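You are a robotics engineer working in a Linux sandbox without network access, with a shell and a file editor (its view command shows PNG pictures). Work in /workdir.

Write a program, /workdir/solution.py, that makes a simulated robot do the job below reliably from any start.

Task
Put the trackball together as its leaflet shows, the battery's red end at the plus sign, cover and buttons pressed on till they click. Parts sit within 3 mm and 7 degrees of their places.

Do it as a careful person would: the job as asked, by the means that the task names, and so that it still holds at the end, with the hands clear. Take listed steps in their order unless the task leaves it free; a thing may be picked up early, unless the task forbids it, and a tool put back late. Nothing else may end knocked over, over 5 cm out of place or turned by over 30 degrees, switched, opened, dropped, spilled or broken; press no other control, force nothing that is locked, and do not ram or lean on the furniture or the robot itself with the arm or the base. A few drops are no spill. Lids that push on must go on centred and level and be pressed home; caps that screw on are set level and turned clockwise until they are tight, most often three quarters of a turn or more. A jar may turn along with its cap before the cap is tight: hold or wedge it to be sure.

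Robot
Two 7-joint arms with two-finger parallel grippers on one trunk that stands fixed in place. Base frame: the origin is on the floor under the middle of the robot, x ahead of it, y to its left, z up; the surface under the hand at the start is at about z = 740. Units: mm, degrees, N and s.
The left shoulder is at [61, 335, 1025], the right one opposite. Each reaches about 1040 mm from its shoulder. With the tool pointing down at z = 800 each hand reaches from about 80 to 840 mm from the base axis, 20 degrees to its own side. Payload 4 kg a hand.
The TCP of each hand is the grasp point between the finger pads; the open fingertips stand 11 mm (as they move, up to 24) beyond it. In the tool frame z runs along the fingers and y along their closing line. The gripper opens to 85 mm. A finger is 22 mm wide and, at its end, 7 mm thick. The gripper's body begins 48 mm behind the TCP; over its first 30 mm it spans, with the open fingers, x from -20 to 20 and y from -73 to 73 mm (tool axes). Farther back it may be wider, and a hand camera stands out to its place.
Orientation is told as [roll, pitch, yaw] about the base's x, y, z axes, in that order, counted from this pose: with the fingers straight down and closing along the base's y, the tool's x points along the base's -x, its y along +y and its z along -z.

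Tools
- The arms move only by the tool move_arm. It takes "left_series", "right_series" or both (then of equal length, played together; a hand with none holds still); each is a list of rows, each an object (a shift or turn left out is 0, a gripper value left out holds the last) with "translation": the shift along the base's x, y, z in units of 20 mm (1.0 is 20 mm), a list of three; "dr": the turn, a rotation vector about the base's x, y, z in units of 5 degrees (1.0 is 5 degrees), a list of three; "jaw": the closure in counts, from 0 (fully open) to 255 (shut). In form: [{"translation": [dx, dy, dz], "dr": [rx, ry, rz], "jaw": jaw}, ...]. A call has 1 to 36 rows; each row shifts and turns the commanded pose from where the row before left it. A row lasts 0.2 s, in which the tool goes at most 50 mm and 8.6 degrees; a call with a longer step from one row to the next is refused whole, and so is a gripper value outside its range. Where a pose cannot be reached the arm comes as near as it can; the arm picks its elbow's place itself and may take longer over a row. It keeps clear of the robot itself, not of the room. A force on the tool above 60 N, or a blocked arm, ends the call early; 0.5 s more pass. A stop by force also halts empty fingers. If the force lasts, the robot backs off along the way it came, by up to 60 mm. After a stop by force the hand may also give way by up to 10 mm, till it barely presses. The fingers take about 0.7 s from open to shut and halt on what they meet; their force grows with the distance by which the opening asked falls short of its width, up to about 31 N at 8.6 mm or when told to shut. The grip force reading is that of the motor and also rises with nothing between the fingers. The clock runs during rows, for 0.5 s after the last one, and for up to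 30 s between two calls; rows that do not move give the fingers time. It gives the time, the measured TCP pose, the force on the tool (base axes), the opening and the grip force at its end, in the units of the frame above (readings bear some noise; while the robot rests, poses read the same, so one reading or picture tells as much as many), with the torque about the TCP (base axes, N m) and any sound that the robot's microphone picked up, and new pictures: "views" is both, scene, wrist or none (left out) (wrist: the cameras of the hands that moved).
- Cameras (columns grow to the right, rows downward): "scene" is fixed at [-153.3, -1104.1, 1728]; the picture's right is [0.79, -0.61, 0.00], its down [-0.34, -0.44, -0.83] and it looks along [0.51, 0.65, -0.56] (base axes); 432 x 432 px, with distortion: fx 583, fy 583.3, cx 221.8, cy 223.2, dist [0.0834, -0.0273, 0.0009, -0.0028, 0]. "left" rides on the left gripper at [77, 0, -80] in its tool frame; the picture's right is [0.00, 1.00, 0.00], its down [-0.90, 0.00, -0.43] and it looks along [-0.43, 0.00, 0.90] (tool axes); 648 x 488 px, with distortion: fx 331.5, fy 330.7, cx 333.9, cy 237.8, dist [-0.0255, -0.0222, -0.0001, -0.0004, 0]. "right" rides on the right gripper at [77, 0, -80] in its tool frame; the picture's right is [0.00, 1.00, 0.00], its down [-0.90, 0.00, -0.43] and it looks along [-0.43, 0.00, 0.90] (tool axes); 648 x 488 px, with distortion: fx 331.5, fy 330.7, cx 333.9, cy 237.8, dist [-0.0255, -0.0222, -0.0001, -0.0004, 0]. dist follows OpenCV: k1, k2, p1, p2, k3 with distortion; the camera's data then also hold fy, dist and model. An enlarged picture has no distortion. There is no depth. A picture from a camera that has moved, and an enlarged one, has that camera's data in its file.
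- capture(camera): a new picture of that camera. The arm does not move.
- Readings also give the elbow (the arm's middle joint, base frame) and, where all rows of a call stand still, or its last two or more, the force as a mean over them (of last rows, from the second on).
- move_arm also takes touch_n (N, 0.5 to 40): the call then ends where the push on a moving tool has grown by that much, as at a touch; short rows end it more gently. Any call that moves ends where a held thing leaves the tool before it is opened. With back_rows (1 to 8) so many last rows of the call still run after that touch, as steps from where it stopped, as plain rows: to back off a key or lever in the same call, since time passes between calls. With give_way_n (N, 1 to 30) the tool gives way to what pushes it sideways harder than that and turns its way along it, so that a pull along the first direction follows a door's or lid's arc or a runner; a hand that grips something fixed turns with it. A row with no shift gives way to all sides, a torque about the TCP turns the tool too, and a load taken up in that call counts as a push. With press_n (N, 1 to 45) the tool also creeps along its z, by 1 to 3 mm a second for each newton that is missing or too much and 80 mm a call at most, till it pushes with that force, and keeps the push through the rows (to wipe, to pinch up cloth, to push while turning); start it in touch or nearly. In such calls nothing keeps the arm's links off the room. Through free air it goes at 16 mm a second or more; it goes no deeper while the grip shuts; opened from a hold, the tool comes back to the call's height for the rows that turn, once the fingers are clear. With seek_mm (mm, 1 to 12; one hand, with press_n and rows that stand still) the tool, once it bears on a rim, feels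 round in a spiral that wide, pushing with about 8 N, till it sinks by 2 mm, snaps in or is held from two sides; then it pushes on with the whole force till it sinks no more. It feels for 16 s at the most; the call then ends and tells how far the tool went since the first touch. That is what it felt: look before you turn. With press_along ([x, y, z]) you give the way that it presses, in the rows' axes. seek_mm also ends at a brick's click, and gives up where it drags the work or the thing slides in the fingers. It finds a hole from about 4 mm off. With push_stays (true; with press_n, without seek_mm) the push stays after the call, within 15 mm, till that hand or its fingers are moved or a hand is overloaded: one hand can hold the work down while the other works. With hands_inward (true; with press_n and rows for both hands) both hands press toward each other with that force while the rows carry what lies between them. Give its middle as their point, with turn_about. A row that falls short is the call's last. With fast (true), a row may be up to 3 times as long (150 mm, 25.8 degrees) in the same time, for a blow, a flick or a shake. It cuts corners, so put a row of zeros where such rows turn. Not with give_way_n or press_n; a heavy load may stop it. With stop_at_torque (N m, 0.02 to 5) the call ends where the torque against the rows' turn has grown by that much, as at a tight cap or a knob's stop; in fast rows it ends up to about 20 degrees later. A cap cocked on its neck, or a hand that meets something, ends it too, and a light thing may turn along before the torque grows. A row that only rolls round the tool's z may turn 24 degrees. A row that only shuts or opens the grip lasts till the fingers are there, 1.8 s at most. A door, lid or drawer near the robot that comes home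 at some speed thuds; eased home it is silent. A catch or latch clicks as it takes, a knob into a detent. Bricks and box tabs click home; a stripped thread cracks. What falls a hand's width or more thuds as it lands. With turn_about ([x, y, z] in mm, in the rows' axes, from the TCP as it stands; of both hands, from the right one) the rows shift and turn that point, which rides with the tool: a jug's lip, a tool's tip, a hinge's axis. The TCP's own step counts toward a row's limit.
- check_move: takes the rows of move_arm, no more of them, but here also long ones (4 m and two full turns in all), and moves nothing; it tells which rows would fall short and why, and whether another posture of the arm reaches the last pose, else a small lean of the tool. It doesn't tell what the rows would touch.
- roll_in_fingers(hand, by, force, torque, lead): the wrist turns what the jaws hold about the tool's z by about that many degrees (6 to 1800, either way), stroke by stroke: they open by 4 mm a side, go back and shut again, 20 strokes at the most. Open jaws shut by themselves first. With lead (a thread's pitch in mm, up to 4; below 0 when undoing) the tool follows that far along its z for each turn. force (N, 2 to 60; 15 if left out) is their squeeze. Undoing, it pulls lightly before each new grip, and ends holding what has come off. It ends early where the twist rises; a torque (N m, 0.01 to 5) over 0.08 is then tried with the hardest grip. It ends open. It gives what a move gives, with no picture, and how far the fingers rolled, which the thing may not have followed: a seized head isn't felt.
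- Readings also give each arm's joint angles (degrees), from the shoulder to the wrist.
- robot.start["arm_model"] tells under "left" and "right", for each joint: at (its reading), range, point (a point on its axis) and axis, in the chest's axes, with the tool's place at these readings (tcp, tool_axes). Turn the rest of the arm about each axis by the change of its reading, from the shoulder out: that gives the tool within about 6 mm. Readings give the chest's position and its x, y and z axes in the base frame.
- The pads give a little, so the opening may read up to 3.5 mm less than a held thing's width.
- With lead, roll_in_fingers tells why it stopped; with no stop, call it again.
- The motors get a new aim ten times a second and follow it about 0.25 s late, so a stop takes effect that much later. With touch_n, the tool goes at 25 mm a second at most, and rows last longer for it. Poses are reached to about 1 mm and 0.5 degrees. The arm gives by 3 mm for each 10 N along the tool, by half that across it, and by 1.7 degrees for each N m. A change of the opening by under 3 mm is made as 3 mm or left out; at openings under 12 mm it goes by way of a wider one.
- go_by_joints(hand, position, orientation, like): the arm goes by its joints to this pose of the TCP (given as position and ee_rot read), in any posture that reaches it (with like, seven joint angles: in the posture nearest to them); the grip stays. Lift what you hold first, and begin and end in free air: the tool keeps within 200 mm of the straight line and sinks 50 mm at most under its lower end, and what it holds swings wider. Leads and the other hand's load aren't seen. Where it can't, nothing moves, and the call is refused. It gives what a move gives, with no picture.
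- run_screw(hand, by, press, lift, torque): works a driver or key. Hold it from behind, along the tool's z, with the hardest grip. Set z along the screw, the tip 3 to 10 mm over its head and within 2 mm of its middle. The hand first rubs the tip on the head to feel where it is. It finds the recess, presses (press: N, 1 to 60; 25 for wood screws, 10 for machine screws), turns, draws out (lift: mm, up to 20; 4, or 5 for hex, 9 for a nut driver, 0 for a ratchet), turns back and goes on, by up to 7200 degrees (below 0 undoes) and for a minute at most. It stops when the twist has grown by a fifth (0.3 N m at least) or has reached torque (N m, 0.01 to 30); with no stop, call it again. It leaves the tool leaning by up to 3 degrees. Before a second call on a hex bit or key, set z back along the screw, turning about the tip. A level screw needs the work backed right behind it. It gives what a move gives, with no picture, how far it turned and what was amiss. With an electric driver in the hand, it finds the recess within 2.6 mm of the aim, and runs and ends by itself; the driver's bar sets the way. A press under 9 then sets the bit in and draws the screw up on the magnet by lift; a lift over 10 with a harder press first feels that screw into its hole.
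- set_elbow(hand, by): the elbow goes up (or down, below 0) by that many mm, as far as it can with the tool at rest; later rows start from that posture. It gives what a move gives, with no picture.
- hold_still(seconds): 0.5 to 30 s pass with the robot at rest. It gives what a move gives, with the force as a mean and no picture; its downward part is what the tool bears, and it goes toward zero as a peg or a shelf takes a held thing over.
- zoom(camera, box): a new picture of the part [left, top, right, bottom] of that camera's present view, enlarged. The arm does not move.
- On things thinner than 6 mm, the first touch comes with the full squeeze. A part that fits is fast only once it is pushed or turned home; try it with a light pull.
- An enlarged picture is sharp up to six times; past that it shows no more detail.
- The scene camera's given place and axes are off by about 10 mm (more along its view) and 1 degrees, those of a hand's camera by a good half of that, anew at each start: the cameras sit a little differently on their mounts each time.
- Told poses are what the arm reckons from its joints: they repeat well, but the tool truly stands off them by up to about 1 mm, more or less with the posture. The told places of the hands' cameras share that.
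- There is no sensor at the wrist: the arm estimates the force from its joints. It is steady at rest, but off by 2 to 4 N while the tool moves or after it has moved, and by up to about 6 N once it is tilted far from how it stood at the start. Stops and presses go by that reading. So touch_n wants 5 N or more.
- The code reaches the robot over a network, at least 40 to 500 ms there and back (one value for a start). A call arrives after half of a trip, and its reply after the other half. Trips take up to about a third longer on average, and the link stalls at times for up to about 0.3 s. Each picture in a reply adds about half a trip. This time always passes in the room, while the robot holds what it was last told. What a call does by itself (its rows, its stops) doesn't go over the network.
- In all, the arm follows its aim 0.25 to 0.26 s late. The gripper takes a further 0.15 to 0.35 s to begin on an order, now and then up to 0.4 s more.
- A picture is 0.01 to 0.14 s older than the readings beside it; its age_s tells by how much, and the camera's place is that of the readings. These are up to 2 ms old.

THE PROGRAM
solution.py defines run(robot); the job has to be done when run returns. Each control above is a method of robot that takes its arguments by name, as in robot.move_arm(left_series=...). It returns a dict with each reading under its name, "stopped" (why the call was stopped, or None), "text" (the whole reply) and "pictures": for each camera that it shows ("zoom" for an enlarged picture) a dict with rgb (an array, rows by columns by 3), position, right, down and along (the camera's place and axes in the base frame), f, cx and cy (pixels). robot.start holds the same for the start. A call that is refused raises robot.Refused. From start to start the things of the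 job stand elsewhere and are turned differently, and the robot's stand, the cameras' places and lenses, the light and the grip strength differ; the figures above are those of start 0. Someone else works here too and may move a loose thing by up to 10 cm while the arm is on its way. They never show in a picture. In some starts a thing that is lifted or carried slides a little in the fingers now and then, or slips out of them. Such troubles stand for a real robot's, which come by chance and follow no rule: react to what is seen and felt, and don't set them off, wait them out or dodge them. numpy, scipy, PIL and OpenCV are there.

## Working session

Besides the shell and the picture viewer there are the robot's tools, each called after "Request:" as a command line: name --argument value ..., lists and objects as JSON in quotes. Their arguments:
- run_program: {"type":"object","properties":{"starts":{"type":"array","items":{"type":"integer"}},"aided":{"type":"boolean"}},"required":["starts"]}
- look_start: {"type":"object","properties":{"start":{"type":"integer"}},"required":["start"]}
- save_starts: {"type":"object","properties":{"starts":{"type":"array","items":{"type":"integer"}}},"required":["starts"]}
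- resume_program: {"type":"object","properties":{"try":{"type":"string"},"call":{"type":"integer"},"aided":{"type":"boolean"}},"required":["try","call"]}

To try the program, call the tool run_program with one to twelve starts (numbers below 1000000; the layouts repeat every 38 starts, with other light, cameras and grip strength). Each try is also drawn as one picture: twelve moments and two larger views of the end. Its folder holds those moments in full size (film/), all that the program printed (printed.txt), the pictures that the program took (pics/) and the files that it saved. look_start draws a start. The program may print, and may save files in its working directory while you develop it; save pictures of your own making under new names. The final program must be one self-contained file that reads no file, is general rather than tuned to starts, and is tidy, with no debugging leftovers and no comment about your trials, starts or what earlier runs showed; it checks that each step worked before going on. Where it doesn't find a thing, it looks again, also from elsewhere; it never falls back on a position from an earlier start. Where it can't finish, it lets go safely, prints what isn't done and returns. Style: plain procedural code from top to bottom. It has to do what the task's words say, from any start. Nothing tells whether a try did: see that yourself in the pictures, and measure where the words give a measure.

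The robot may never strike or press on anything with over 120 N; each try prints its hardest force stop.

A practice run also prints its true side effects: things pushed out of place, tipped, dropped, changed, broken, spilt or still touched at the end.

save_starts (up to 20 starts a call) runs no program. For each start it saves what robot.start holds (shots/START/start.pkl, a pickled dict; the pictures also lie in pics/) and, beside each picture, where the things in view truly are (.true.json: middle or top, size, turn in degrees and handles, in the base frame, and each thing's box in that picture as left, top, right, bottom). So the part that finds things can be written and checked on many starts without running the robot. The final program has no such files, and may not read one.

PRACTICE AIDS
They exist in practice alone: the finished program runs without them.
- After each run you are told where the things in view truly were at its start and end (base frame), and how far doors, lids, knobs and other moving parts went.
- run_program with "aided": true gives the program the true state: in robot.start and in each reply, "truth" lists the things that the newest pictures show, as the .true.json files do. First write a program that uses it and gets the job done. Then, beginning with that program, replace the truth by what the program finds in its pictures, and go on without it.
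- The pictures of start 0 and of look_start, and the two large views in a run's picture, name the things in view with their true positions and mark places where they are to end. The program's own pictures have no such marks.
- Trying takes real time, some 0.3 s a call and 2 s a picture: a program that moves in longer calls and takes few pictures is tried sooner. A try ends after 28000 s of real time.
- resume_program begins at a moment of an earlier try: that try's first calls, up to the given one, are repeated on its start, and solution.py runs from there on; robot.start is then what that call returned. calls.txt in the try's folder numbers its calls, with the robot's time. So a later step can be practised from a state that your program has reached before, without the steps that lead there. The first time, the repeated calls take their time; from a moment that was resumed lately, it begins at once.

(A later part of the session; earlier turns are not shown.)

```bash
cd /workdir/dev && cat e_find.py f_plan.py
```

```text
# ---------------------------------------------------------------------------
# Finding things on the table
# ---------------------------------------------------------------------------

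CELL, MAP_CORNER, MAP_SIZE = 2.0, np.array([320.0, -560.0]), (300, 560)

# For each kind of thing: its colour, the height of its coloured top, that top's outline, and a hole in it.
LOOKS = {"base": ("dark", 10, rounded(128, 136, 15), None),
         "sensor": ("green", 2, rounded(44, 24), rounded(18, 24)),
         "battery": ("blue", 9, rounded(36, 14), None),
         "cup": ("pale", 10, circle(26), circle(12)),
         "cover": ("teal", 18, rounded(78, 38, 8), None),
         "button": ("orange", 20, rounded(52, 20, 5), None),
         "ball": ("red", 24, circle(22), None)}

# The ways in which each kind of thing can rest on the table, about the middle of its coloured top.
HALF_TURN = turn(z=180)
ON_SIDE = shift(0, 16, 10) @ turn(x=90)
RESTS = {"base": [turn(z=angle) for angle in (0, 90, 180, 270)],
         "sensor": [shift()],
         "battery": [shift(7, 0, 7), HALF_TURN @ shift(7, 0, 7)],
         "cup": [shift(), shift(z=16) @ turn(x=180)],
         "cover": [shift()],
         "button": [shift(), shift(z=7), ON_SIDE, HALF_TURN @ ON_SIDE, shift(z=22) @ turn(x=180)],
         "ball": [shift(z=22)]}
# Turns (yaw, pitch, roll) from which to look for a part that has fallen.
ASKEW = [(0, pitch, roll) for pitch in (0, 25, -25) for roll in range(0, 360, 45)]
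TUMBLES = {"sensor": ASKEW, "cover": ASKEW, "button": ASKEW, "ball": [(0, 0, 0)],
           "battery": [(yaw, pitch, 0) for yaw in (0, 180) for pitch in (0, 20, -20, 45, -45)],
           "cup": [(yaw, 0, roll) for yaw in range(0, 360, 60) for roll in (15, 50, 90, 160)]}
# How far a thing's lowest point is above the table: on the table, and in its cradle, holder or stand.
SUPPORTS = {"sensor": [0.3], "battery": [0, 4], "cup": [0], "cover": [0], "button": [0, 7], "ball": [0.3, 4.3]}


def ramp(values, low, high):
    return np.clip((values - low) / (high - low), 0, 1)


def colours_of(view):
    """For each colour, how much each pixel has it. The table's wood sets the white balance."""
    if "colours" not in view:
        smooth = cv2.GaussianBlur(view["rgb"].astype(np.float32), (0, 0), 1.0)
        red, green, blue = np.moveaxis(np.log(smooth + 8), 2, 0)
        u, v = red - green, blue - green
        wood = (abs(u - 0.24) < 0.12) & (abs(v + 0.52) < 0.16) & (green > 4.2)
        if wood.mean() > 0.05:
            u, v = u - np.median(u[wood]) + 0.24, v - np.median(v[wood]) - 0.52
        neutral = ramp(v - 0.5 * u, -0.58, -0.4) * ramp(abs(u - 0.1), 0.45, 0.3)
        view["colours"] = {"red": ramp(u, 0.9, 1.3) * ramp(v, -0.8, -0.6),
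                           "orange": ramp(u - v, 1.2, 1.6) * ramp(v, -0.55, -0.75),
                           "teal": ramp(u, -0.1, -0.4) * ramp(v, -0.45, -0.3),
                           "green": ramp(u, 0.05, -0.25) * ramp(v, -0.2, -0.4),
                           "blue": ramp(v - u, -0.1, 0.2) * ramp(v, -0.15, 0.05),
                           "pale": neutral * ramp(green, 3.8, 4.3), "dark": neutral * ramp(green, 4.8, 4.4),
                           "wood": ramp(np.hypot(u - 0.24, 0.7 * (v + 0.5)), 0.15, 0.07)}
    return view["colours"]


def from_above(job, view, image, height):
    """An image of a view laid onto the table's map at a height, and the cells that the view shows."""
    hidden = np.zeros(image.shape[:2], np.uint8)
    to_camera = inverse(camera_pose(view, job["mounts"]))
    for piece in finger_shape(round(view["width"])):
        corners = project(view, apply(to_camera @ view["tool"], piece["corners"]))
        cv2.fillConvexPoly(hidden, cv2.convexHull(corners.astype(np.int32)), 1)
    cells = np.stack([*np.meshgrid(*map(np.arange, MAP_SIZE), indexing="ij"), np.zeros(MAP_SIZE)], axis=-1)
    local = apply(to_camera, cells * CELL + [*MAP_CORNER, TABLE + height])
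    pixels = project(view, local)
    shown = in_picture(view, pixels) & (local[..., 2] > 30) & (sample(cv2.dilate(hidden, np.ones((9, 9))), pixels) == 0)
    return sample(image.astype(np.float32), pixels), shown


def colour_map(job, views, colour, height):
    layers_seen = [from_above(job, view, colours_of(view)[colour], height) for view in views]
    total = sum(values * shown for values, shown in layers_seen)
    return (total / np.maximum(sum(shown * 1.0 for _, shown in layers_seen), 1)).astype(np.float32)


def stamp(outline, angle, radius):
    """A turned outline, filled, on a square of map cells."""
    image = np.zeros((2 * radius + 1,) * 2, np.uint8)
    corners = apply(turn(z=angle), layers((outline, 0)))[:, 1::-1] / CELL + radius
    return cv2.fillConvexPoly(image, (corners * 16).astype(np.int32), 1, shift=4)


def best_matches(image, kernels, count, apart):
    """The best places of turned kernels on a map: (response, pose on the table) for each."""
    responses = np.array([cv2.filter2D(image, -1, kernel, borderType=cv2.BORDER_CONSTANT) for kernel in kernels.values()])
    best, matches = responses.max(axis=0), []
    for _ in range(count):
        row, column = np.unravel_index(best.argmax(), best.shape)
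        angle = list(kernels)[responses[:, row, column].argmax()]
        matches.append((float(best[row, column]), shift(*(MAP_CORNER + [row * CELL, column * CELL]), TABLE) @ turn(z=angle)))
        cv2.circle(best, (int(column), int(row)), round(apart / CELL), -1.0, -1)
    return matches


def patches_like(job, kind, views, height):
    """Where the views show, at a height, a patch with the colour and outline of a kind of thing."""
    colour, _, outline, hole = LOOKS[kind]
    radius, kernels = round(np.linalg.norm(outline, axis=1).max() / CELL) + 8, {}
    for angle in [0] if kind in ("cup", "ball") else range(0, 180, 10):
        whole = stamp(outline, angle, radius)
        inside = whole if hole is None else whole * (1 - stamp(hole, angle, radius))
        around = cv2.dilate(whole, np.ones((3, 3)), iterations=5) - whole
        kernels[angle] = (inside / inside.sum() - around / around.sum()).astype(np.float32)
    matches = best_matches(colour_map(job, views, colour, height), kernels, 8, 0.9 * np.ptp(outline[:, 1]))
    return [(response, pose) for response, pose in matches if response > max(0.15, 0.3 * matches[0][0]) and in_reach(job, pose)]


def in_reach(job, pose):
    """Whether a part could be here: not on the leaflet, and not far from where the parts were at first."""
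    if any(np.all(abs(apply(inverse(foot), pose[:3, 3])[:2] - [150, 0]) < [150, 210]) for foot in job["leaflets"]):
        return False
    return job["work area"] is None or cv2.pointPolygonTest(job["work area"], pose[:2, 3], True) > -160


def find_leaflet(job, views):
    """The pose of the leaflet's foot, where pale card begins behind the bare table, as a list of one or none."""
    strips = [rounded(12, 400, 0, x) for x in (6, -6)]
    kernels = {angle: (stamp(strips[0], angle, 102) - 1.0 * stamp(strips[1], angle, 102)).astype(np.float32) / 1200
               for angle in range(-12, 13, 3)}
    response, pose = best_matches(colour_map(job, views, "pale", 2), kernels, 1, 1)[0]
    return [pose] if response > 0.15 else []


def refine(job, pieces, pose, views, sigma, reaches, others=()):
    """Lays a shape onto the views. Gives its pose, and the share and number of outline points that lie on edges."""
    terms = []
    for view in views:
        camera = camera_pose(view, job["mounts"])
        if in_picture(view, project(view, apply(inverse(camera), pose[:3, 3])), -60):
            terms.append((view, pieces, lambda step, camera=camera: (camera, nudge(pose, step)),
                          placed(finger_shape(round(view["width"])), view["tool"]) + list(others)))
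    if not terms:
        return pose, 0.0, 0
    step, counts = fit(terms, np.zeros(6), sigma, reaches)
    return nudge(pose, step), counts[:, 1].sum() / max(counts[:, 0].sum(), 1), counts[:, 1].sum()


def resting_guesses(job, kind, views):
    """For each patch that looks like a kind of thing: its response, and the poses in which the thing may rest there."""
    return [(response, [patch @ rest for rest in RESTS[kind]]) for response, patch in patches_like(job, kind, views, LOOKS[kind][1])]


def tumbled_guesses(job, kind, views):
    """The same for a part that has fallen, and may lie askew on other things."""
    patches = [(response, raised(patch, height)) for height in (5, 14, 23, 32, 41) for response, patch in patches_like(job, kind, views, height)]
    turns = [turn(z=yaw) @ turn(y=pitch) @ turn(x=roll) @ shift(*-middle_of(kind, shift())) for yaw, pitch, roll in TUMBLES[kind]]
    return [(response, [patch @ tumble for tumble in turns]) for response, patch in patches
            if not any(other > response and norm(near[:2, 3] - patch[:2, 3]) < 20 for other, near in patches)]


def candidates(job, pieces, guesses, views, loose, others=()):
    """The best fit for each patch as (merit, share, pose). Loose tells how far height and tilt may be off."""
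    found = []
    for response, starts in guesses:
        fits = []
        for start in starts:
            pose = refine(job, pieces, start, views, [6, 6, loose, 2 * loose, 2 * loose, 8], [8, 5], others)[0]
            fits.append(refine(job, pieces, pose, views, [3, 3, 3 * loose, 6 * loose, 6 * loose, 5], [3, 2, 1.5, 1.5], others))
        pose, share, count = max(fits, key=lambda result: result[1] * min(result[2], 40))
        note("  candidate", pose[:3, 3], pose[2, :3], share, count, response) if share > 0.4 else None
        if count >= 20:
            found.append((share * math.sqrt(response), share, pose))
    return sorted(found, key=lambda candidate: -candidate[0])


def find_base(job, views):
    """The base's pose, or None."""
    found = candidates(job, assembly(job), resting_guesses(job, "base", views), views, 0.01)
    return next((pose for _, share, pose in found if share > 0.35), None)


def find_parts(job, kind, count, views):
    """The poses of up to so many loose parts of a kind."""
    taken = [middle_of(kind, job["base"] @ pose) for other, pose in job["fitted"] if other == kind]
    others, found, poses = placed(assembly(job), job["base"]), [], []
    for guesses, loose, least in ((resting_guesses, 1.0, 0.68), (tumbled_guesses, 5.0, 0.55)):
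        if len(poses) < count:
            found += candidates(job, SHAPES[kind], guesses(job, kind, views), views, loose, others)
        for _, share, pose in sorted(found, key=lambda candidate: -candidate[0]):
            if share > least and all(norm(middle_of(kind, pose) - middle) > 17 for middle in taken):
                poses.append(pose)
                taken.append(middle_of(kind, pose))
    return [settled(kind, pose, 3.5) for pose in poses[:count]]


def middle_of(kind, pose):
    return apply(pose, solids_of(SHAPES[kind])[0]["corners"].mean(axis=0))


def lowest(pieces, pose):
    return min(apply(pose, piece["corners"])[:, 2].min() for piece in solids_of(pieces))


def plain(kind, pose):
    """The pose without the turns that make no difference to a ball or a battery."""
    if kind == "ball":
        return shift(*pose[:3, 3])
    if kind == "battery":
        return shift(*pose[:3, 3]) @ turn(z=heading(pose)) @ turn(y=-math.degrees(math.asin(np.clip(pose[2, 0], -1, 1))))
    return pose


def settled(kind, pose, slack):
    """The pose set level, if it nearly is, and onto what bears it, if it is within the slack of that."""
    pose = plain(kind, pose)
    axis = max(np.vstack([pose[:3, :3].T, -pose[:3, :3].T]), key=lambda direction: direction[2])
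    if axis[2] > math.cos(math.radians(8)):
        middle = middle_of(kind, pose)
        pose = shift(*middle) @ turn(*np.degrees(np.cross(axis, [0, 0, 1]))) @ shift(*-middle) @ pose
    gaps = lowest(SHAPES[kind], pose) - TABLE - np.array(SUPPORTS[kind])
    gap = gaps[abs(gaps).argmin()]
    return raised(pose, -gap) if abs(gap) < slack or gaps[0] < 0 else pose


def assembly(job):
    """The base with the parts that are fitted to it."""
    return SHAPES["base"] + [piece for kind, pose in job["fitted"] for piece in placed(SHAPES[kind], pose)]


def surroundings(job, but=None):
    """The solids of all known things, but for one loose part."""
    pieces = placed(assembly(job), job["base"]) + [piece for foot in job["leaflets"] for piece in placed(SHAPES["leaflet"], foot)]
    for part in job["loose"]:
        if part is not but:
            pieces += placed(SHAPES[part["kind"]], part["pose"])
        if part["kind"] == "battery" and 2 < part["pose"][2, 3] - TABLE - 7 < 6.5:
            pieces += placed(CRADLE, part["pose"])
    return solids_of(pieces)


def map_clutter(job, views):
    """For each cell of the table's map, how far it is from anything but bare wood and the known things."""
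    bare = np.zeros(MAP_SIZE, np.uint8)
    for view in views:
        wood, shown = from_above(job, view, colours_of(view)["wood"], 0.0)
        bare |= shown & (wood > 0.5)
    bare = cv2.morphologyEx(bare, cv2.MORPH_OPEN, np.ones((3, 3)))
    for pieces, pose in [(SHAPES["base"], job["base"])] + [(SHAPES[part["kind"]], part["pose"]) for part in job["loose"]]:
        corners = np.vstack([apply(pose, piece["corners"]) for piece in solids_of(pieces)])
        outline = cv2.convexHull(((corners[:, :2] - MAP_CORNER) / CELL)[:, ::-1].round().astype(np.int32))
        cv2.polylines(cv2.fillConvexPoly(bare, outline, 1), [outline], True, 1, 5)
    bare = cv2.morphologyEx(bare, cv2.MORPH_CLOSE, np.ones((4, 4)))
    return cv2.distanceTransform(bare, cv2.DIST_L2, 5) * CELL


def room_at(job, points):
    cells = np.clip(((points[:, :2] - MAP_CORNER) / CELL).round().astype(int), 0, np.array(MAP_SIZE) - 1)
    return job["room"][cells[:, 0], cells[:, 1]]


# ---------------------------------------------------------------------------
# Choosing how to take a part
# ---------------------------------------------------------------------------

# Where a part can be pinched: the point between the pads, the turn of their closing line from the part's y,
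# the width, how far the tips may reach past the point (best first), and the cost of choosing this pinch.
PINCHES = {"sensor": [((0, 0, 6), 0, 24, (3.0, 2.0), 0), ((0, 0, 7), 90, 18, (3.5,), 2)],
           "battery": [((x, 0, 0), angle, 14, (4.0, 2.3), abs(x) / 20) for x in (0, 5, -5) for angle in (0, 180)]
                      + [((0, 0, 0), angle, 50, (4.0,), 2) for angle in (90, 270)],
           "cup": [((0, 0, 9), 0, 52, (5.0, 3.0), 0)],
           "cover": [((x, 0, 20), 0, 38, (9.0, 5.0), abs(x) / 12) for x in (0, 14, -14)] + [((0, 0, 20), 90, 78, (9.0, 5.0), 2)],
           "button": [((x, 0, 16), 0, 20, (4.5, 2.5, 1.0), abs(x) / 25) for x in (0, 12, -12)] + [((0, 0, 16), 90, 52, (5.0, 3.0), 3)],
           "ball": [((0, 0, 0), 0, 44, (6.0,), 0)]}
MAY_FALL = {"sensor": 4.0, "button": 4.5, "ball": 4.0}  # how far above its seat a part may be let go
HOVER = 46.0


@functools.lru_cache(maxsize=None)
def grips_of(kind):
    """All grips of a kind of part: the tool's poses in the part's frame, their widths and their costs."""
    leans = [0, 5, 10, 15, 20, *range(27, 180, 7)] if kind != "ball" else [0, 5, 10, 15, 20, 27, 34]
    grips = [(shift(*point) @ turn(z=angle) @ turn(y=lean) @ DOWN @ shift(aside, 0, bite - fingertip(width)), width,
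              cost + 0.25 * (bites[0] - bite) * 4 / bites[0] + (aside / 8) ** 2)
             for point, angle, width, bites, cost in PINCHES[kind] for lean in {*leans, *(-lean for lean in leans)}
             for aside in (0, 3, -3, 6, -6) for bite in bites]
    return tuple(np.array(column) for column in zip(*grips))


def same_poses(kind, poses):
    return np.array([pose @ turn(z=360 * k / SYMMETRY[kind]) for pose in poses for k in range(SYMMETRY[kind])])


def depth_outside(points, piece, reach):
    """Roughly the least distance of the points from a solid, or the reach if it is more."""
    low, high = piece["corners"].min(axis=0) - reach, piece["corners"].max(axis=0) + reach
    near = points[np.all((points > low) & (points < high), axis=1)]
    return (near @ piece["planes"][:, :3].T + piece["planes"][:, 3]).max(axis=1).min(initial=reach)


def cloud_of(pieces):
    return np.vstack([np.vstack([piece["edges"][:, :3], piece["corners"]]) for piece in solids_of(pieces)])


def clearance(pieces, tool, solids, reach=8.0):
    """The gap between a shape that rides on the tool and the solids around it."""
    points = apply(tool, cloud_of(pieces))
    low, high = points.min(axis=0) - reach, points.max(axis=0) + reach
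    near = [piece for piece in solids if np.all(piece["corners"].max(axis=0) > low) and np.all(piece["corners"].min(axis=0) < high)]
    corners = apply(inverse(tool), np.vstack([np.zeros((0, 3))] + [piece["corners"] for piece in near]))
    return min([depth_outside(points, piece, reach) for piece in near]
               + [depth_outside(corners, piece, reach) for piece in solids_of(pieces)])


def stance_costs(hand, tools, widths):
    """How awkward each tool pose is for an arm; endless where it is out of reach or too near the table."""
    flat = tools.reshape(-1, 4, 4)
    costs = np.full(len(flat), np.inf)
    widths = np.broadcast_to(widths, tools.shape[:-2]).ravel()
    for width in np.unique(widths):
        rows = np.flatnonzero((widths == width) & (flat[:, 2, 2] < -0.45))
        corners = np.vstack([piece["corners"] for piece in hand_shape(width)])
        heights = flat[rows, 2, :3] @ corners.T + flat[rows, 2, 3:] - TABLE
        low = (heights - np.where(corners[:, 2] < -40, 6.0, 0.0)).min(axis=1)
        effort = np.maximum(strain(hand, flat[rows]), strain(hand, raised(flat[rows], HOVER)))
        lean = np.degrees(np.arccos(np.minimum(-flat[rows, 2, 2], 1)))
        cost = 1.2 * effort ** 2 + (lean / 22) ** 2 + 0.4 * np.maximum(3 - low, 0) ** 2
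        costs[rows] = np.where((effort < 1) & (low > 1.5), cost, np.inf)
    return costs.reshape(tools.shape[:-2])


def crowding(job, tool, width, solids):
    """The cost of the fingers' nearness to other things at a tool pose; endless where they would touch."""
    gap = min(clearance(hand_shape(min(width + 5, 85)), tool, solids, 5.0), clearance(finger_shape(width)[:2], tool, solids, 5.0))
    if gap < 0.3:
        return np.inf
    points = apply(tool, cloud_of(finger_shape(min(width + 8, 85))))
    points = points[points[:, 2] < TABLE + 38]
    return 2.5 * ((5 - gap) / 5) ** 2 + 5 * np.sum(room_at(job, points) < 2) / max(len(points), 50)


def best_stance(job, tools, costs, width, solids):
    """The cheapest of the tool poses, as (cost, index)."""
    best = (np.inf, 0)
    for k in np.argsort(costs):
        if costs[k] >= best[0]:
            break
        best = min(best, (costs[k] + crowding(job, tools[k], width, solids), k))
    return best


def plan_move(job, part, goals, fall=0.0):
    """The best hand and grip to bring a loose part to one of the goals, or None."""
    kind = part["kind"]
    grips, widths, grip_costs = grips_of(kind)
    starts, ends = same_poses(kind, [part["pose"]]), same_poses(kind, goals)
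    picks, places = starts[None] @ grips[:, None], raised(ends, fall)[None] @ grips[:, None]
    solids = surroundings(job, part)
    options = []
    for hand in SIDE:
        pick_costs, place_costs = stance_costs(hand, picks, widths[:, None]), stance_costs(hand, places, widths[:, None])
        for failed_hand, failed in job["failed grips"]:
            alike = (np.linalg.norm(picks[..., :3, 3] - failed[:3, 3], axis=-1) < 8) & (abs(picks[..., :3, 1] @ failed[:3, 1]) > 0.95)
            pick_costs += alike * (1.0 + (hand == failed_hand) + (picks[..., :3, 0] @ failed[:3, 0] > 0.99))
        least = grip_costs + pick_costs.min(axis=1) + place_costs.min(axis=1)
        options += [(least[g], hand, g, pick_costs[g], place_costs[g]) for g in np.flatnonzero(np.isfinite(least))]
    best = None
    for tried, (least, hand, g, pick_costs, place_costs) in enumerate(sorted(options, key=lambda option: option[0])):
        if best and (least > best["cost"] or tried > 400):
            break
        pick_cost, start = best_stance(job, picks[g], pick_costs, widths[g], solids)
        if pick_cost < np.inf:
            place_cost, end = best_stance(job, places[g], place_costs, widths[g], solids)
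            cost = grip_costs[g] + pick_cost + place_cost
            if cost < (best["cost"] if best else np.inf):
                best = {"cost": cost, "part": part, "hand": hand, "grip": grips[g], "width": widths[g],
                        "start": starts[start], "goal": ends[end]}
    return best


def free_spots(job, part, count):
    """Places on the table where a part can be set down and taken again, handiest first."""
    spots = np.array([[x, y, TABLE] for x in range(360, 800, 8) for y in range(-400, 450, 8)
                      if cv2.pointPolygonTest(job["work area"], (x, y), False) > 0], float)
    room = room_at(job, spots)
    for piece in surroundings(job, part):
        outline = cv2.convexHull(piece["corners"][:, :2].astype(np.float32))
        room = np.minimum(room, [-cv2.pointPolygonTest(outline, spot[:2], True) for spot in spots])
    need = np.linalg.norm(cloud_of(SHAPES[part["kind"]])[:, :2], axis=1).max() + 8
    stretch = np.hypot(spots[:, 0] - 60, abs(spots[:, 1]) + 330)
    merit = np.minimum(room, need + 25) - 0.4 * np.maximum(stretch - 690, 0)
    chosen = []
    for k in np.argsort(-merit):
        if room[k] > need and len(chosen) < count and all(norm(spots[k] - other) > 60 for other in chosen):
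            chosen.append(spots[k])
    return chosen


def plan_detour(job, part, goals):
    """A move to a free spot from which the part can be brought to one of the goals, or None."""
    kind, best = part["kind"], None
    for spot in free_spots(job, part, 4):
        for rest in WAYSIDE_RESTS[kind]:
            for angle in range(0, 360, 45):
                pose = shift(*spot) @ turn(z=angle) @ rest
                first = plan_move(job, part, [pose])
                there = dict(part, pose=pose)
                second = first and plan_move(dict(job, loose=[there if other is part else other for other in job["loose"]]),
                                             there, goals, MAY_FALL.get(kind, 0.0))
                if second and (not best or first["cost"] + second["cost"] < best["cost"]):
                    best = dict(first, cost=first["cost"] + second["cost"], detour=True)
        if best:
            break
    return best


WAYSIDE_RESTS = {"sensor": [shift()], "battery": [shift(z=7)], "cup": [shift()], "cover": [shift()],
                 "button": [shift(), ON_SIDE], "ball": [shift(z=22)]}
```

```bash
cd /workdir/dev && sed -n 1,290p g_job.py
```

```text
# ---------------------------------------------------------------------------
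# Looking over the table
# ---------------------------------------------------------------------------

ORDER = ["sensor", "battery", "cup", "cover", "button", "button", "ball"]

# Tool poses for the left hand (x, y, z, yaw, pitch), mirrored for the right: two rounds of looks from different places.
ROUNDS = [[(580, 300, 990, 25, 8), (620, 130, 960, 10, 6), (560, -40, 980, 0, 3)],
          [(500, 360, 960, 30, 0), (480, 160, 950, 15, 0), (470, -30, 950, 0, 0), (640, 60, 930, 20, -8), (690, 240, 950, 10, -5)]]


def parking(hand):
    return tool_at(380, 470 * SIDE[hand], 1050, 55 * SIDE[hand])


def route(job, hand, goal, load, width, but):
    """Tool poses up, across and down to a goal, over everything that is known to stand in the way."""
    start = tool_pose(job, hand)
    solids = surroundings(job, but) if job["base"] is not None else []
    pieces = hand_shape(round(max(opening(job, hand), width or 0))) + list(load)
    floor = max(start[2, 3], goal[2, 3])
    if not load and norm(start[:2, 3] - goal[:2, 3]) > 110:
        floor = max(floor, TABLE + 135)
    for height in floor + np.arange(0, 200, 12):
        first, last = raised(start, height - start[2, 3]), raised(goal, height - goal[2, 3])
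        across = way_round(hand, first, last, job["readings"][hand + "_joint angles"][6], 15.0 if load else 35.0)
        if all(clearance(pieces, drawn_in(hand, tool), solids) > 5 for tool in across[:-1]):
            break
    rise = path_between(start, first, 0, 15.0 if load else 30.0) if height > start[2, 3] + 1 else []
    sink = path_between(last, goal, 0, 15.0 if load else 25.0) if height > goal[2, 3] + 1 else []
    return [drawn_in(hand, tool) for tool in (rise + across + sink)[:-1]] + [goal]


def travel(job, hand, goal, load=(), width=None, but=None):
    """Takes a hand to a pose, with the other one out of its way. Tells whether it arrived."""
    if job["working"] not in (hand, None):
        park(job, job["working"])
    job["working"] = hand
    for _ in range(3):
        reply = follow(job, hand, route(job, hand, goal, load, width, but), width)
        miss = step_between(tool_pose(job, hand), goal)
        note("  MISS", hand, miss, job["readings"][hand + "_joint angles"]) if norm(miss) > 3 else None
        if reply["stopped"] or norm(miss) < 3:
            return not reply["stopped"]
    return False


def swing_to_parking(job, hand):
    """Brings an arm to its parking place by its joints, the elbow up and the wrist unwound."""
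    tool = parking(hand)
    yaw, pitch, roll = angles_of(tool)
    try:
        command(job, "go_by_joints", hand=hand, position=tool[:3, 3].tolist(), orientation=[roll, pitch, yaw],
                like=postures(hand, tool[None])[0][0].tolist())
    except job["robot"].Refused:
        note("  go_by_joints refused", hand)
        travel(job, hand, tool)


def park(job, hand):
    job["working"] = hand
    if not travel(job, hand, parking(hand), width=85):
        tool = tool_pose(job, hand)
        travel(job, hand, drawn_in(hand, shift(-60, 0, 1020 - tool[2, 3]) @ tool))
        swing_to_parking(job, hand)
    job["working"] = None


def look_round(job, hand, stations):
    views = []
    for x, y, z, yaw, pitch in stations:
        travel(job, hand, tool_at(x, y * SIDE[hand], z, yaw * SIDE[hand], pitch), width=85)
        views.append(look(job, hand))
    return views


def look_from_sides(job, hand, point, count):
    """Pictures of a point from several sides, beginning with the side that the camera is on."""
    side = SIDE[hand]
    azimuth = math.degrees(math.atan2(point[1] - 330 * side, point[0] - 60))
    stations = []
    for yaw in (30, 90, 150, 210):
        tools = [aimed_at(point, 215, azimuth + side * yaw, pitch) for pitch in (0, -10, 10, -20, 20, -30)]
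        stations += [tool for tool in tools if strain(hand, [tool])[0] < 0.9
                     and clearance(hand_shape(85), tool, surroundings(job), 20) > 15][:1]
    views = []
    while stations and len(views) < count:
        rolls = postures(hand, np.array(stations))[0][:, 6]
        if travel(job, hand, stations.pop(abs(rolls - job["readings"][hand + "_joint angles"][6]).argmin()), width=85):
            views.append(look(job, hand))
    return views


def look_at_base(job, hand, count):
    return look_from_sides(job, hand, raised(job["base"], 16)[:3, 3], count)


def pad_terms(views):
    """The terms by which the finger pads in pictures tell how their camera sits, given by the first six parameters."""
    return [(view, pads, lambda params: (nudge(CAMERA_ON_TOOL, params[:6]), shift()), links)
            for view in views for pads, links in [visible_pads(round(view["width"], 1))]]


def calibrate(job, hand, views):
    """Finds how a camera sits on its hand, from the pads and several looks at the base. Tells whether they agree."""
    views, fits = views + look_at_base(job, hand, 4), []
    for rest in RESTS["base"]:
        def base_at(params, base=job["base"] @ rest):
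            return nudge(base, np.r_[params[6:8], 0, 0, 0, params[8]])

        terms = [(view, SHAPES["base"], lambda params, tool=view["tool"]: (tool @ nudge(CAMERA_ON_TOOL, params[:6]), base_at(params)),
                  placed(finger_shape(85), view["tool"])) for view in views]
        params, counts = fit(terms + pad_terms(views), np.r_[job["mounts"][hand], 0, 0, 0], [5, 5, 5, 1, 1, 1, 5, 5, 3],
                             [8, 6, 4, 4, 2, 2, 1, 1, 1])
        fits.append((params[:6], base_at(params), counts[:len(views)]))
    mount, base, counts = max(fits, key=lambda result: result[2][:, 1].sum())
    shares = [on_edge / points for points, on_edge in counts if points > 80]
    note("calibrate", hand, mount, shares, [result[2][:, 1].sum() for result in fits])
    agreed = len(shares) >= 2 and np.median(shares) > 0.65
    if agreed:
        job["mounts"][hand], job["base"] = mount, base
        job["calibrated"].add(hand)
    return agreed


def missing(job):
    """The kinds of the parts that are still to be fitted, in the leaflet's order."""
    kinds = list(ORDER)
    for kind, _ in job["fitted"]:
        kinds.remove(kind)
    return kinds


def survey(job, thorough):
    """Looks over the table with both hands and notes where things are. Tells whether it found the base."""
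    views = look_from_sides(job, job["working"], job["lost at"], 3) if job["lost at"] is not None else []
    for hand in sorted(SIDE, key=lambda hand: hand != job["working"]):
        own = look_round(job, hand, ROUNDS[0] + ROUNDS[1] * thorough)
        if hand not in job["calibrated"]:
            job["mounts"][hand] = fit(pad_terms(own), np.zeros(6), [5, 5, 8, 0.3, 0.3, 0.3], [14, 12, 8, 5, 5])[0]
        views += own
    job["leaflets"] = find_leaflet(job, views) or job["leaflets"]
    base = find_base(job, views)
    if base is None or not (job["leaflets"] or thorough):
        return False
    job["base"], job["loose"], job["lost at"] = base, [], None
    for hand in sorted(set(SIDE) - job["calibrated"], key=lambda hand: hand != job["working"]):
        if not calibrate(job, hand, [view for view in views if view["hand"] == hand]):
            return False
    if thorough:
        views += look_at_base(job, job["working"], 3)
    if not measure_base(job, views):
        return False
    for kind in dict.fromkeys(missing(job)):
        job["loose"] += [{"kind": kind, "pose": pose} for pose in find_parts(job, kind, missing(job).count(kind), views)]
    if job["work area"] is None:
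        borne = [*apply(job["base"], layers((rounded(110, 118), 0))), *(part["pose"][:3, 3] for part in job["loose"])]
        job["work area"] = cv2.convexHull(np.float32(borne)[:, :2].copy())
    job["room"] = map_clutter(job, views)
    note_state(job)
    return True


def measure_base(job, views, load=()):
    """Measures the base again, near where it was. Tells whether it is there."""
    others = list(load) + [piece for kind, pose in job["fitted"] for piece in placed(SHAPES[kind], job["base"] @ pose)]
    others += [piece for part in job["loose"] if not load for piece in placed(SHAPES[part["kind"]], part["pose"])]
    pose = refine(job, SHAPES["base"], job["base"], views, [3, 3, 0.3, 0.1, 0.1, 2], [6, 4], others)[0]
    pose, share, count = refine(job, SHAPES["base"], pose, views, [2, 2, 0.3, 0.1, 0.1, 1], [2, 1, 1], others)
    note("  base", step_between(job["base"], pose), share, count)
    if share < 0.55 or count < 25:
        return False
    job["base"] = shift(*pose[:2, 3], TABLE) @ turn(z=heading(pose))
    return True


def measure_part(job, kind, pose, views, others):
    """A part's pose near the given one, and the share of its outline that bears it out."""
    pose = refine(job, SHAPES[kind], pose, views, [4, 4, 2, 3, 3, 6], [7, 5, 3], others)[0]
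    pose, share, count = refine(job, SHAPES[kind], pose, views, [3, 3, 3, 5, 5, 4], [2.5, 2, 1.5, 1.5], others)
    return plain(kind, pose), share if count >= 15 else 0.0


def track(job, part, views):
    """Measures a loose part again; it is taken to rest level where that fits as well. Tells whether it is there."""
    kind, others = part["kind"], surroundings(job, part)
    pose, share = measure_part(job, kind, part["pose"], views, others)
    level, level_share, _ = refine(job, SHAPES[kind], settled(kind, pose, 4.5), views, [2, 2, 0.01, 0.01, 0.01, 2], [2, 1.5, 1.5], others)
    note("  track", kind, len(views), step_between(part["pose"], pose), share, step_between(pose, level), level_share)
    if share > 0.5:
        part["pose"] = plain(kind, level) if level_share > share - 0.2 else pose
    return share > 0.5


# ---------------------------------------------------------------------------
# Taking a part and letting it go
# ---------------------------------------------------------------------------


def backed_off(tool, by):
    """The pose from which the fingers come down on either side of a part, this much higher."""
    closing = tool[:3, 1]
    way = np.array([0, 0, 1]) - closing * closing[2]
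    return shift(*(way * by / way[2])) @ tool


def side_view(job, hand, hover, width):
    """A pose near the hovering one, from which the camera sees the same place at another angle."""
    solids = surroundings(job)
    for x, y in [(-60, 0), (-35, 50), (-35, -50), (0, 60), (0, -60), (35, 45), (35, -45), (60, 0)]:
        tool = shift(*(turn(z=angles_of(hover)[0] + 180)[:3, :3] @ [x, y, 30])) @ hover
        if strain(hand, [tool])[0] < 0.9 and clearance(hand_shape(width), tool, solids, 12) > 10:
            return tool
    return drawn_in(hand, raised(hover, 60))


def roomy_opening(tool, width, solids):
    """The widest opening, up to 7 mm a side more than the part, that leaves the fingers clear."""
    least = min(clearance(finger_shape(min(width + 5, 85)), tool, solids), 3.0)
    for extra in (14, 11, 8):
        if clearance(finger_shape(min(width + extra, 85)), tool, solids) >= least - 0.01:
            return min(width + extra, 85)
    return min(width + 5, 85)


def holding(job, plan):
    return opening(job, plan["hand"]) > 4.0


def pick(job, plan):
    """Takes a part as planned and lifts it, noting its pose in the tool's frame. Tells whether it has it."""
    part, hand, width = plan["part"], plan["hand"], plan["width"]
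    kind, planned = part["kind"], part["pose"]
    grip = inverse(planned) @ plan["start"] @ plan["grip"]
    wide = roomy_opening(planned @ grip, width, surroundings(job, part))
    travel(job, hand, side_view(job, hand, backed_off(planned @ grip, HOVER), wide), width=wide)
    views = [look(job, hand, middle_of(kind, planned), 70)]
    job["sure"] = track(job, part, views)
    if job["sure"]:
        travel(job, hand, backed_off(part["pose"] @ grip, HOVER), but=part)
        views.append(look(job, hand, middle_of(kind, part["pose"]), 50))
        job["sure"] = track(job, part, views[1:]) and track(job, part, views)
    tool = part["pose"] @ grip
    if not job["sure"] or norm(step_between(planned @ grip, tool)) > 9:
        return False
    note("  pick at", part["pose"][:3, 3], heading(part["pose"]), "open", wide, truth_of(job, kind))
    if not move_to(job, hand, backed_off(tool, 20), touch_n=10)["stopped"]:
        move_to(job, hand, tool, 10.0, touch_n=10)
    note("  down", step_between(tool, tool_pose(job, hand)))
    if norm(tool[:3, 3] - tool_pose(job, hand)[:3, 3]) < 2.5:
        set_fingers(job, hand, 0)
        note("  closed", opening(job, hand))
        if -4.5 < opening(job, hand) - width < 2.0:
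            plan["held"] = shift(*(inverse(tool_pose(job, hand)) @ tool)[:3, 3] * [1, 0, 1]) @ inverse(plan["grip"])
            move_to(job, hand, backed_off(tool, 40), 10.0)
            if holding(job, plan):
                return True
        else:
            set_fingers(job, hand, wide)
    job["failed grips"].append((hand, tool))
    job["sure"], job["lost at"] = False, middle_of(kind, part["pose"])
    move_to(job, hand, backed_off(tool_pose(job, hand), HOVER))
    return False


def measure_held(job, plan):
    """Measures how the part lies in the fingers: as it was, or else as it has slid. Tells whether it was seen there."""
    kind, hand, held = plan["part"]["kind"], plan["hand"], plan["held"]
    if kind == "ball":  # too glossy to measure from so near, and the cup guides it
        return True
    view = look(job, hand, middle_of(kind, tool_pose(job, hand) @ held), 50)
    camera, fingers = nudge(CAMERA_ON_TOOL, job["mounts"][hand]), finger_shape(round(view["width"]))
    pinch = shift(z=fingertip(plan["width"]) - 5)
    guesses = [(held, [1.5, 0.7, 0.25, 0.3, 0.4, 0.7], [2.5, 1.5, 1.5], 0.0)]
    guesses += [(shift(x, 0, z) @ pinch @ turn(y=angle) @ inverse(pinch) @ held, [3, 0.7, 2.5, 0.7, 4, 1.5], [5, 4, 2.5, 1.5, 1.5], 0.08)
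                for x in (0, -6, 6) for z in (0, 6) for angle in (0, -12, 12, -25, 25)]
    best, pose = 0.0, held
    for start, sigma, reaches, doubt in guesses:
        step, counts = fit([(view, SHAPES[kind], lambda step: (camera, nudge(start, step)), fingers)], np.zeros(6), sigma, reaches)
        share = counts[0, 1] / max(counts[0, 0], 20) - (doubt or 0.1 * max(abs(step[0]) - 1.5, 0))
        note("    held try", step_between(held, nudge(start, step)), share) if start is held or start is guesses[1][0] else None
        if share > best:
            best, pose = share, nudge(start, step)
        if best > 0.75:
            break
    note("  held", step_between(held, pose), best, truth_of(job, kind, view["tool"] @ pose))
    if best > 0.45:
        plan["held"] = pose
    return best > 0.45
```

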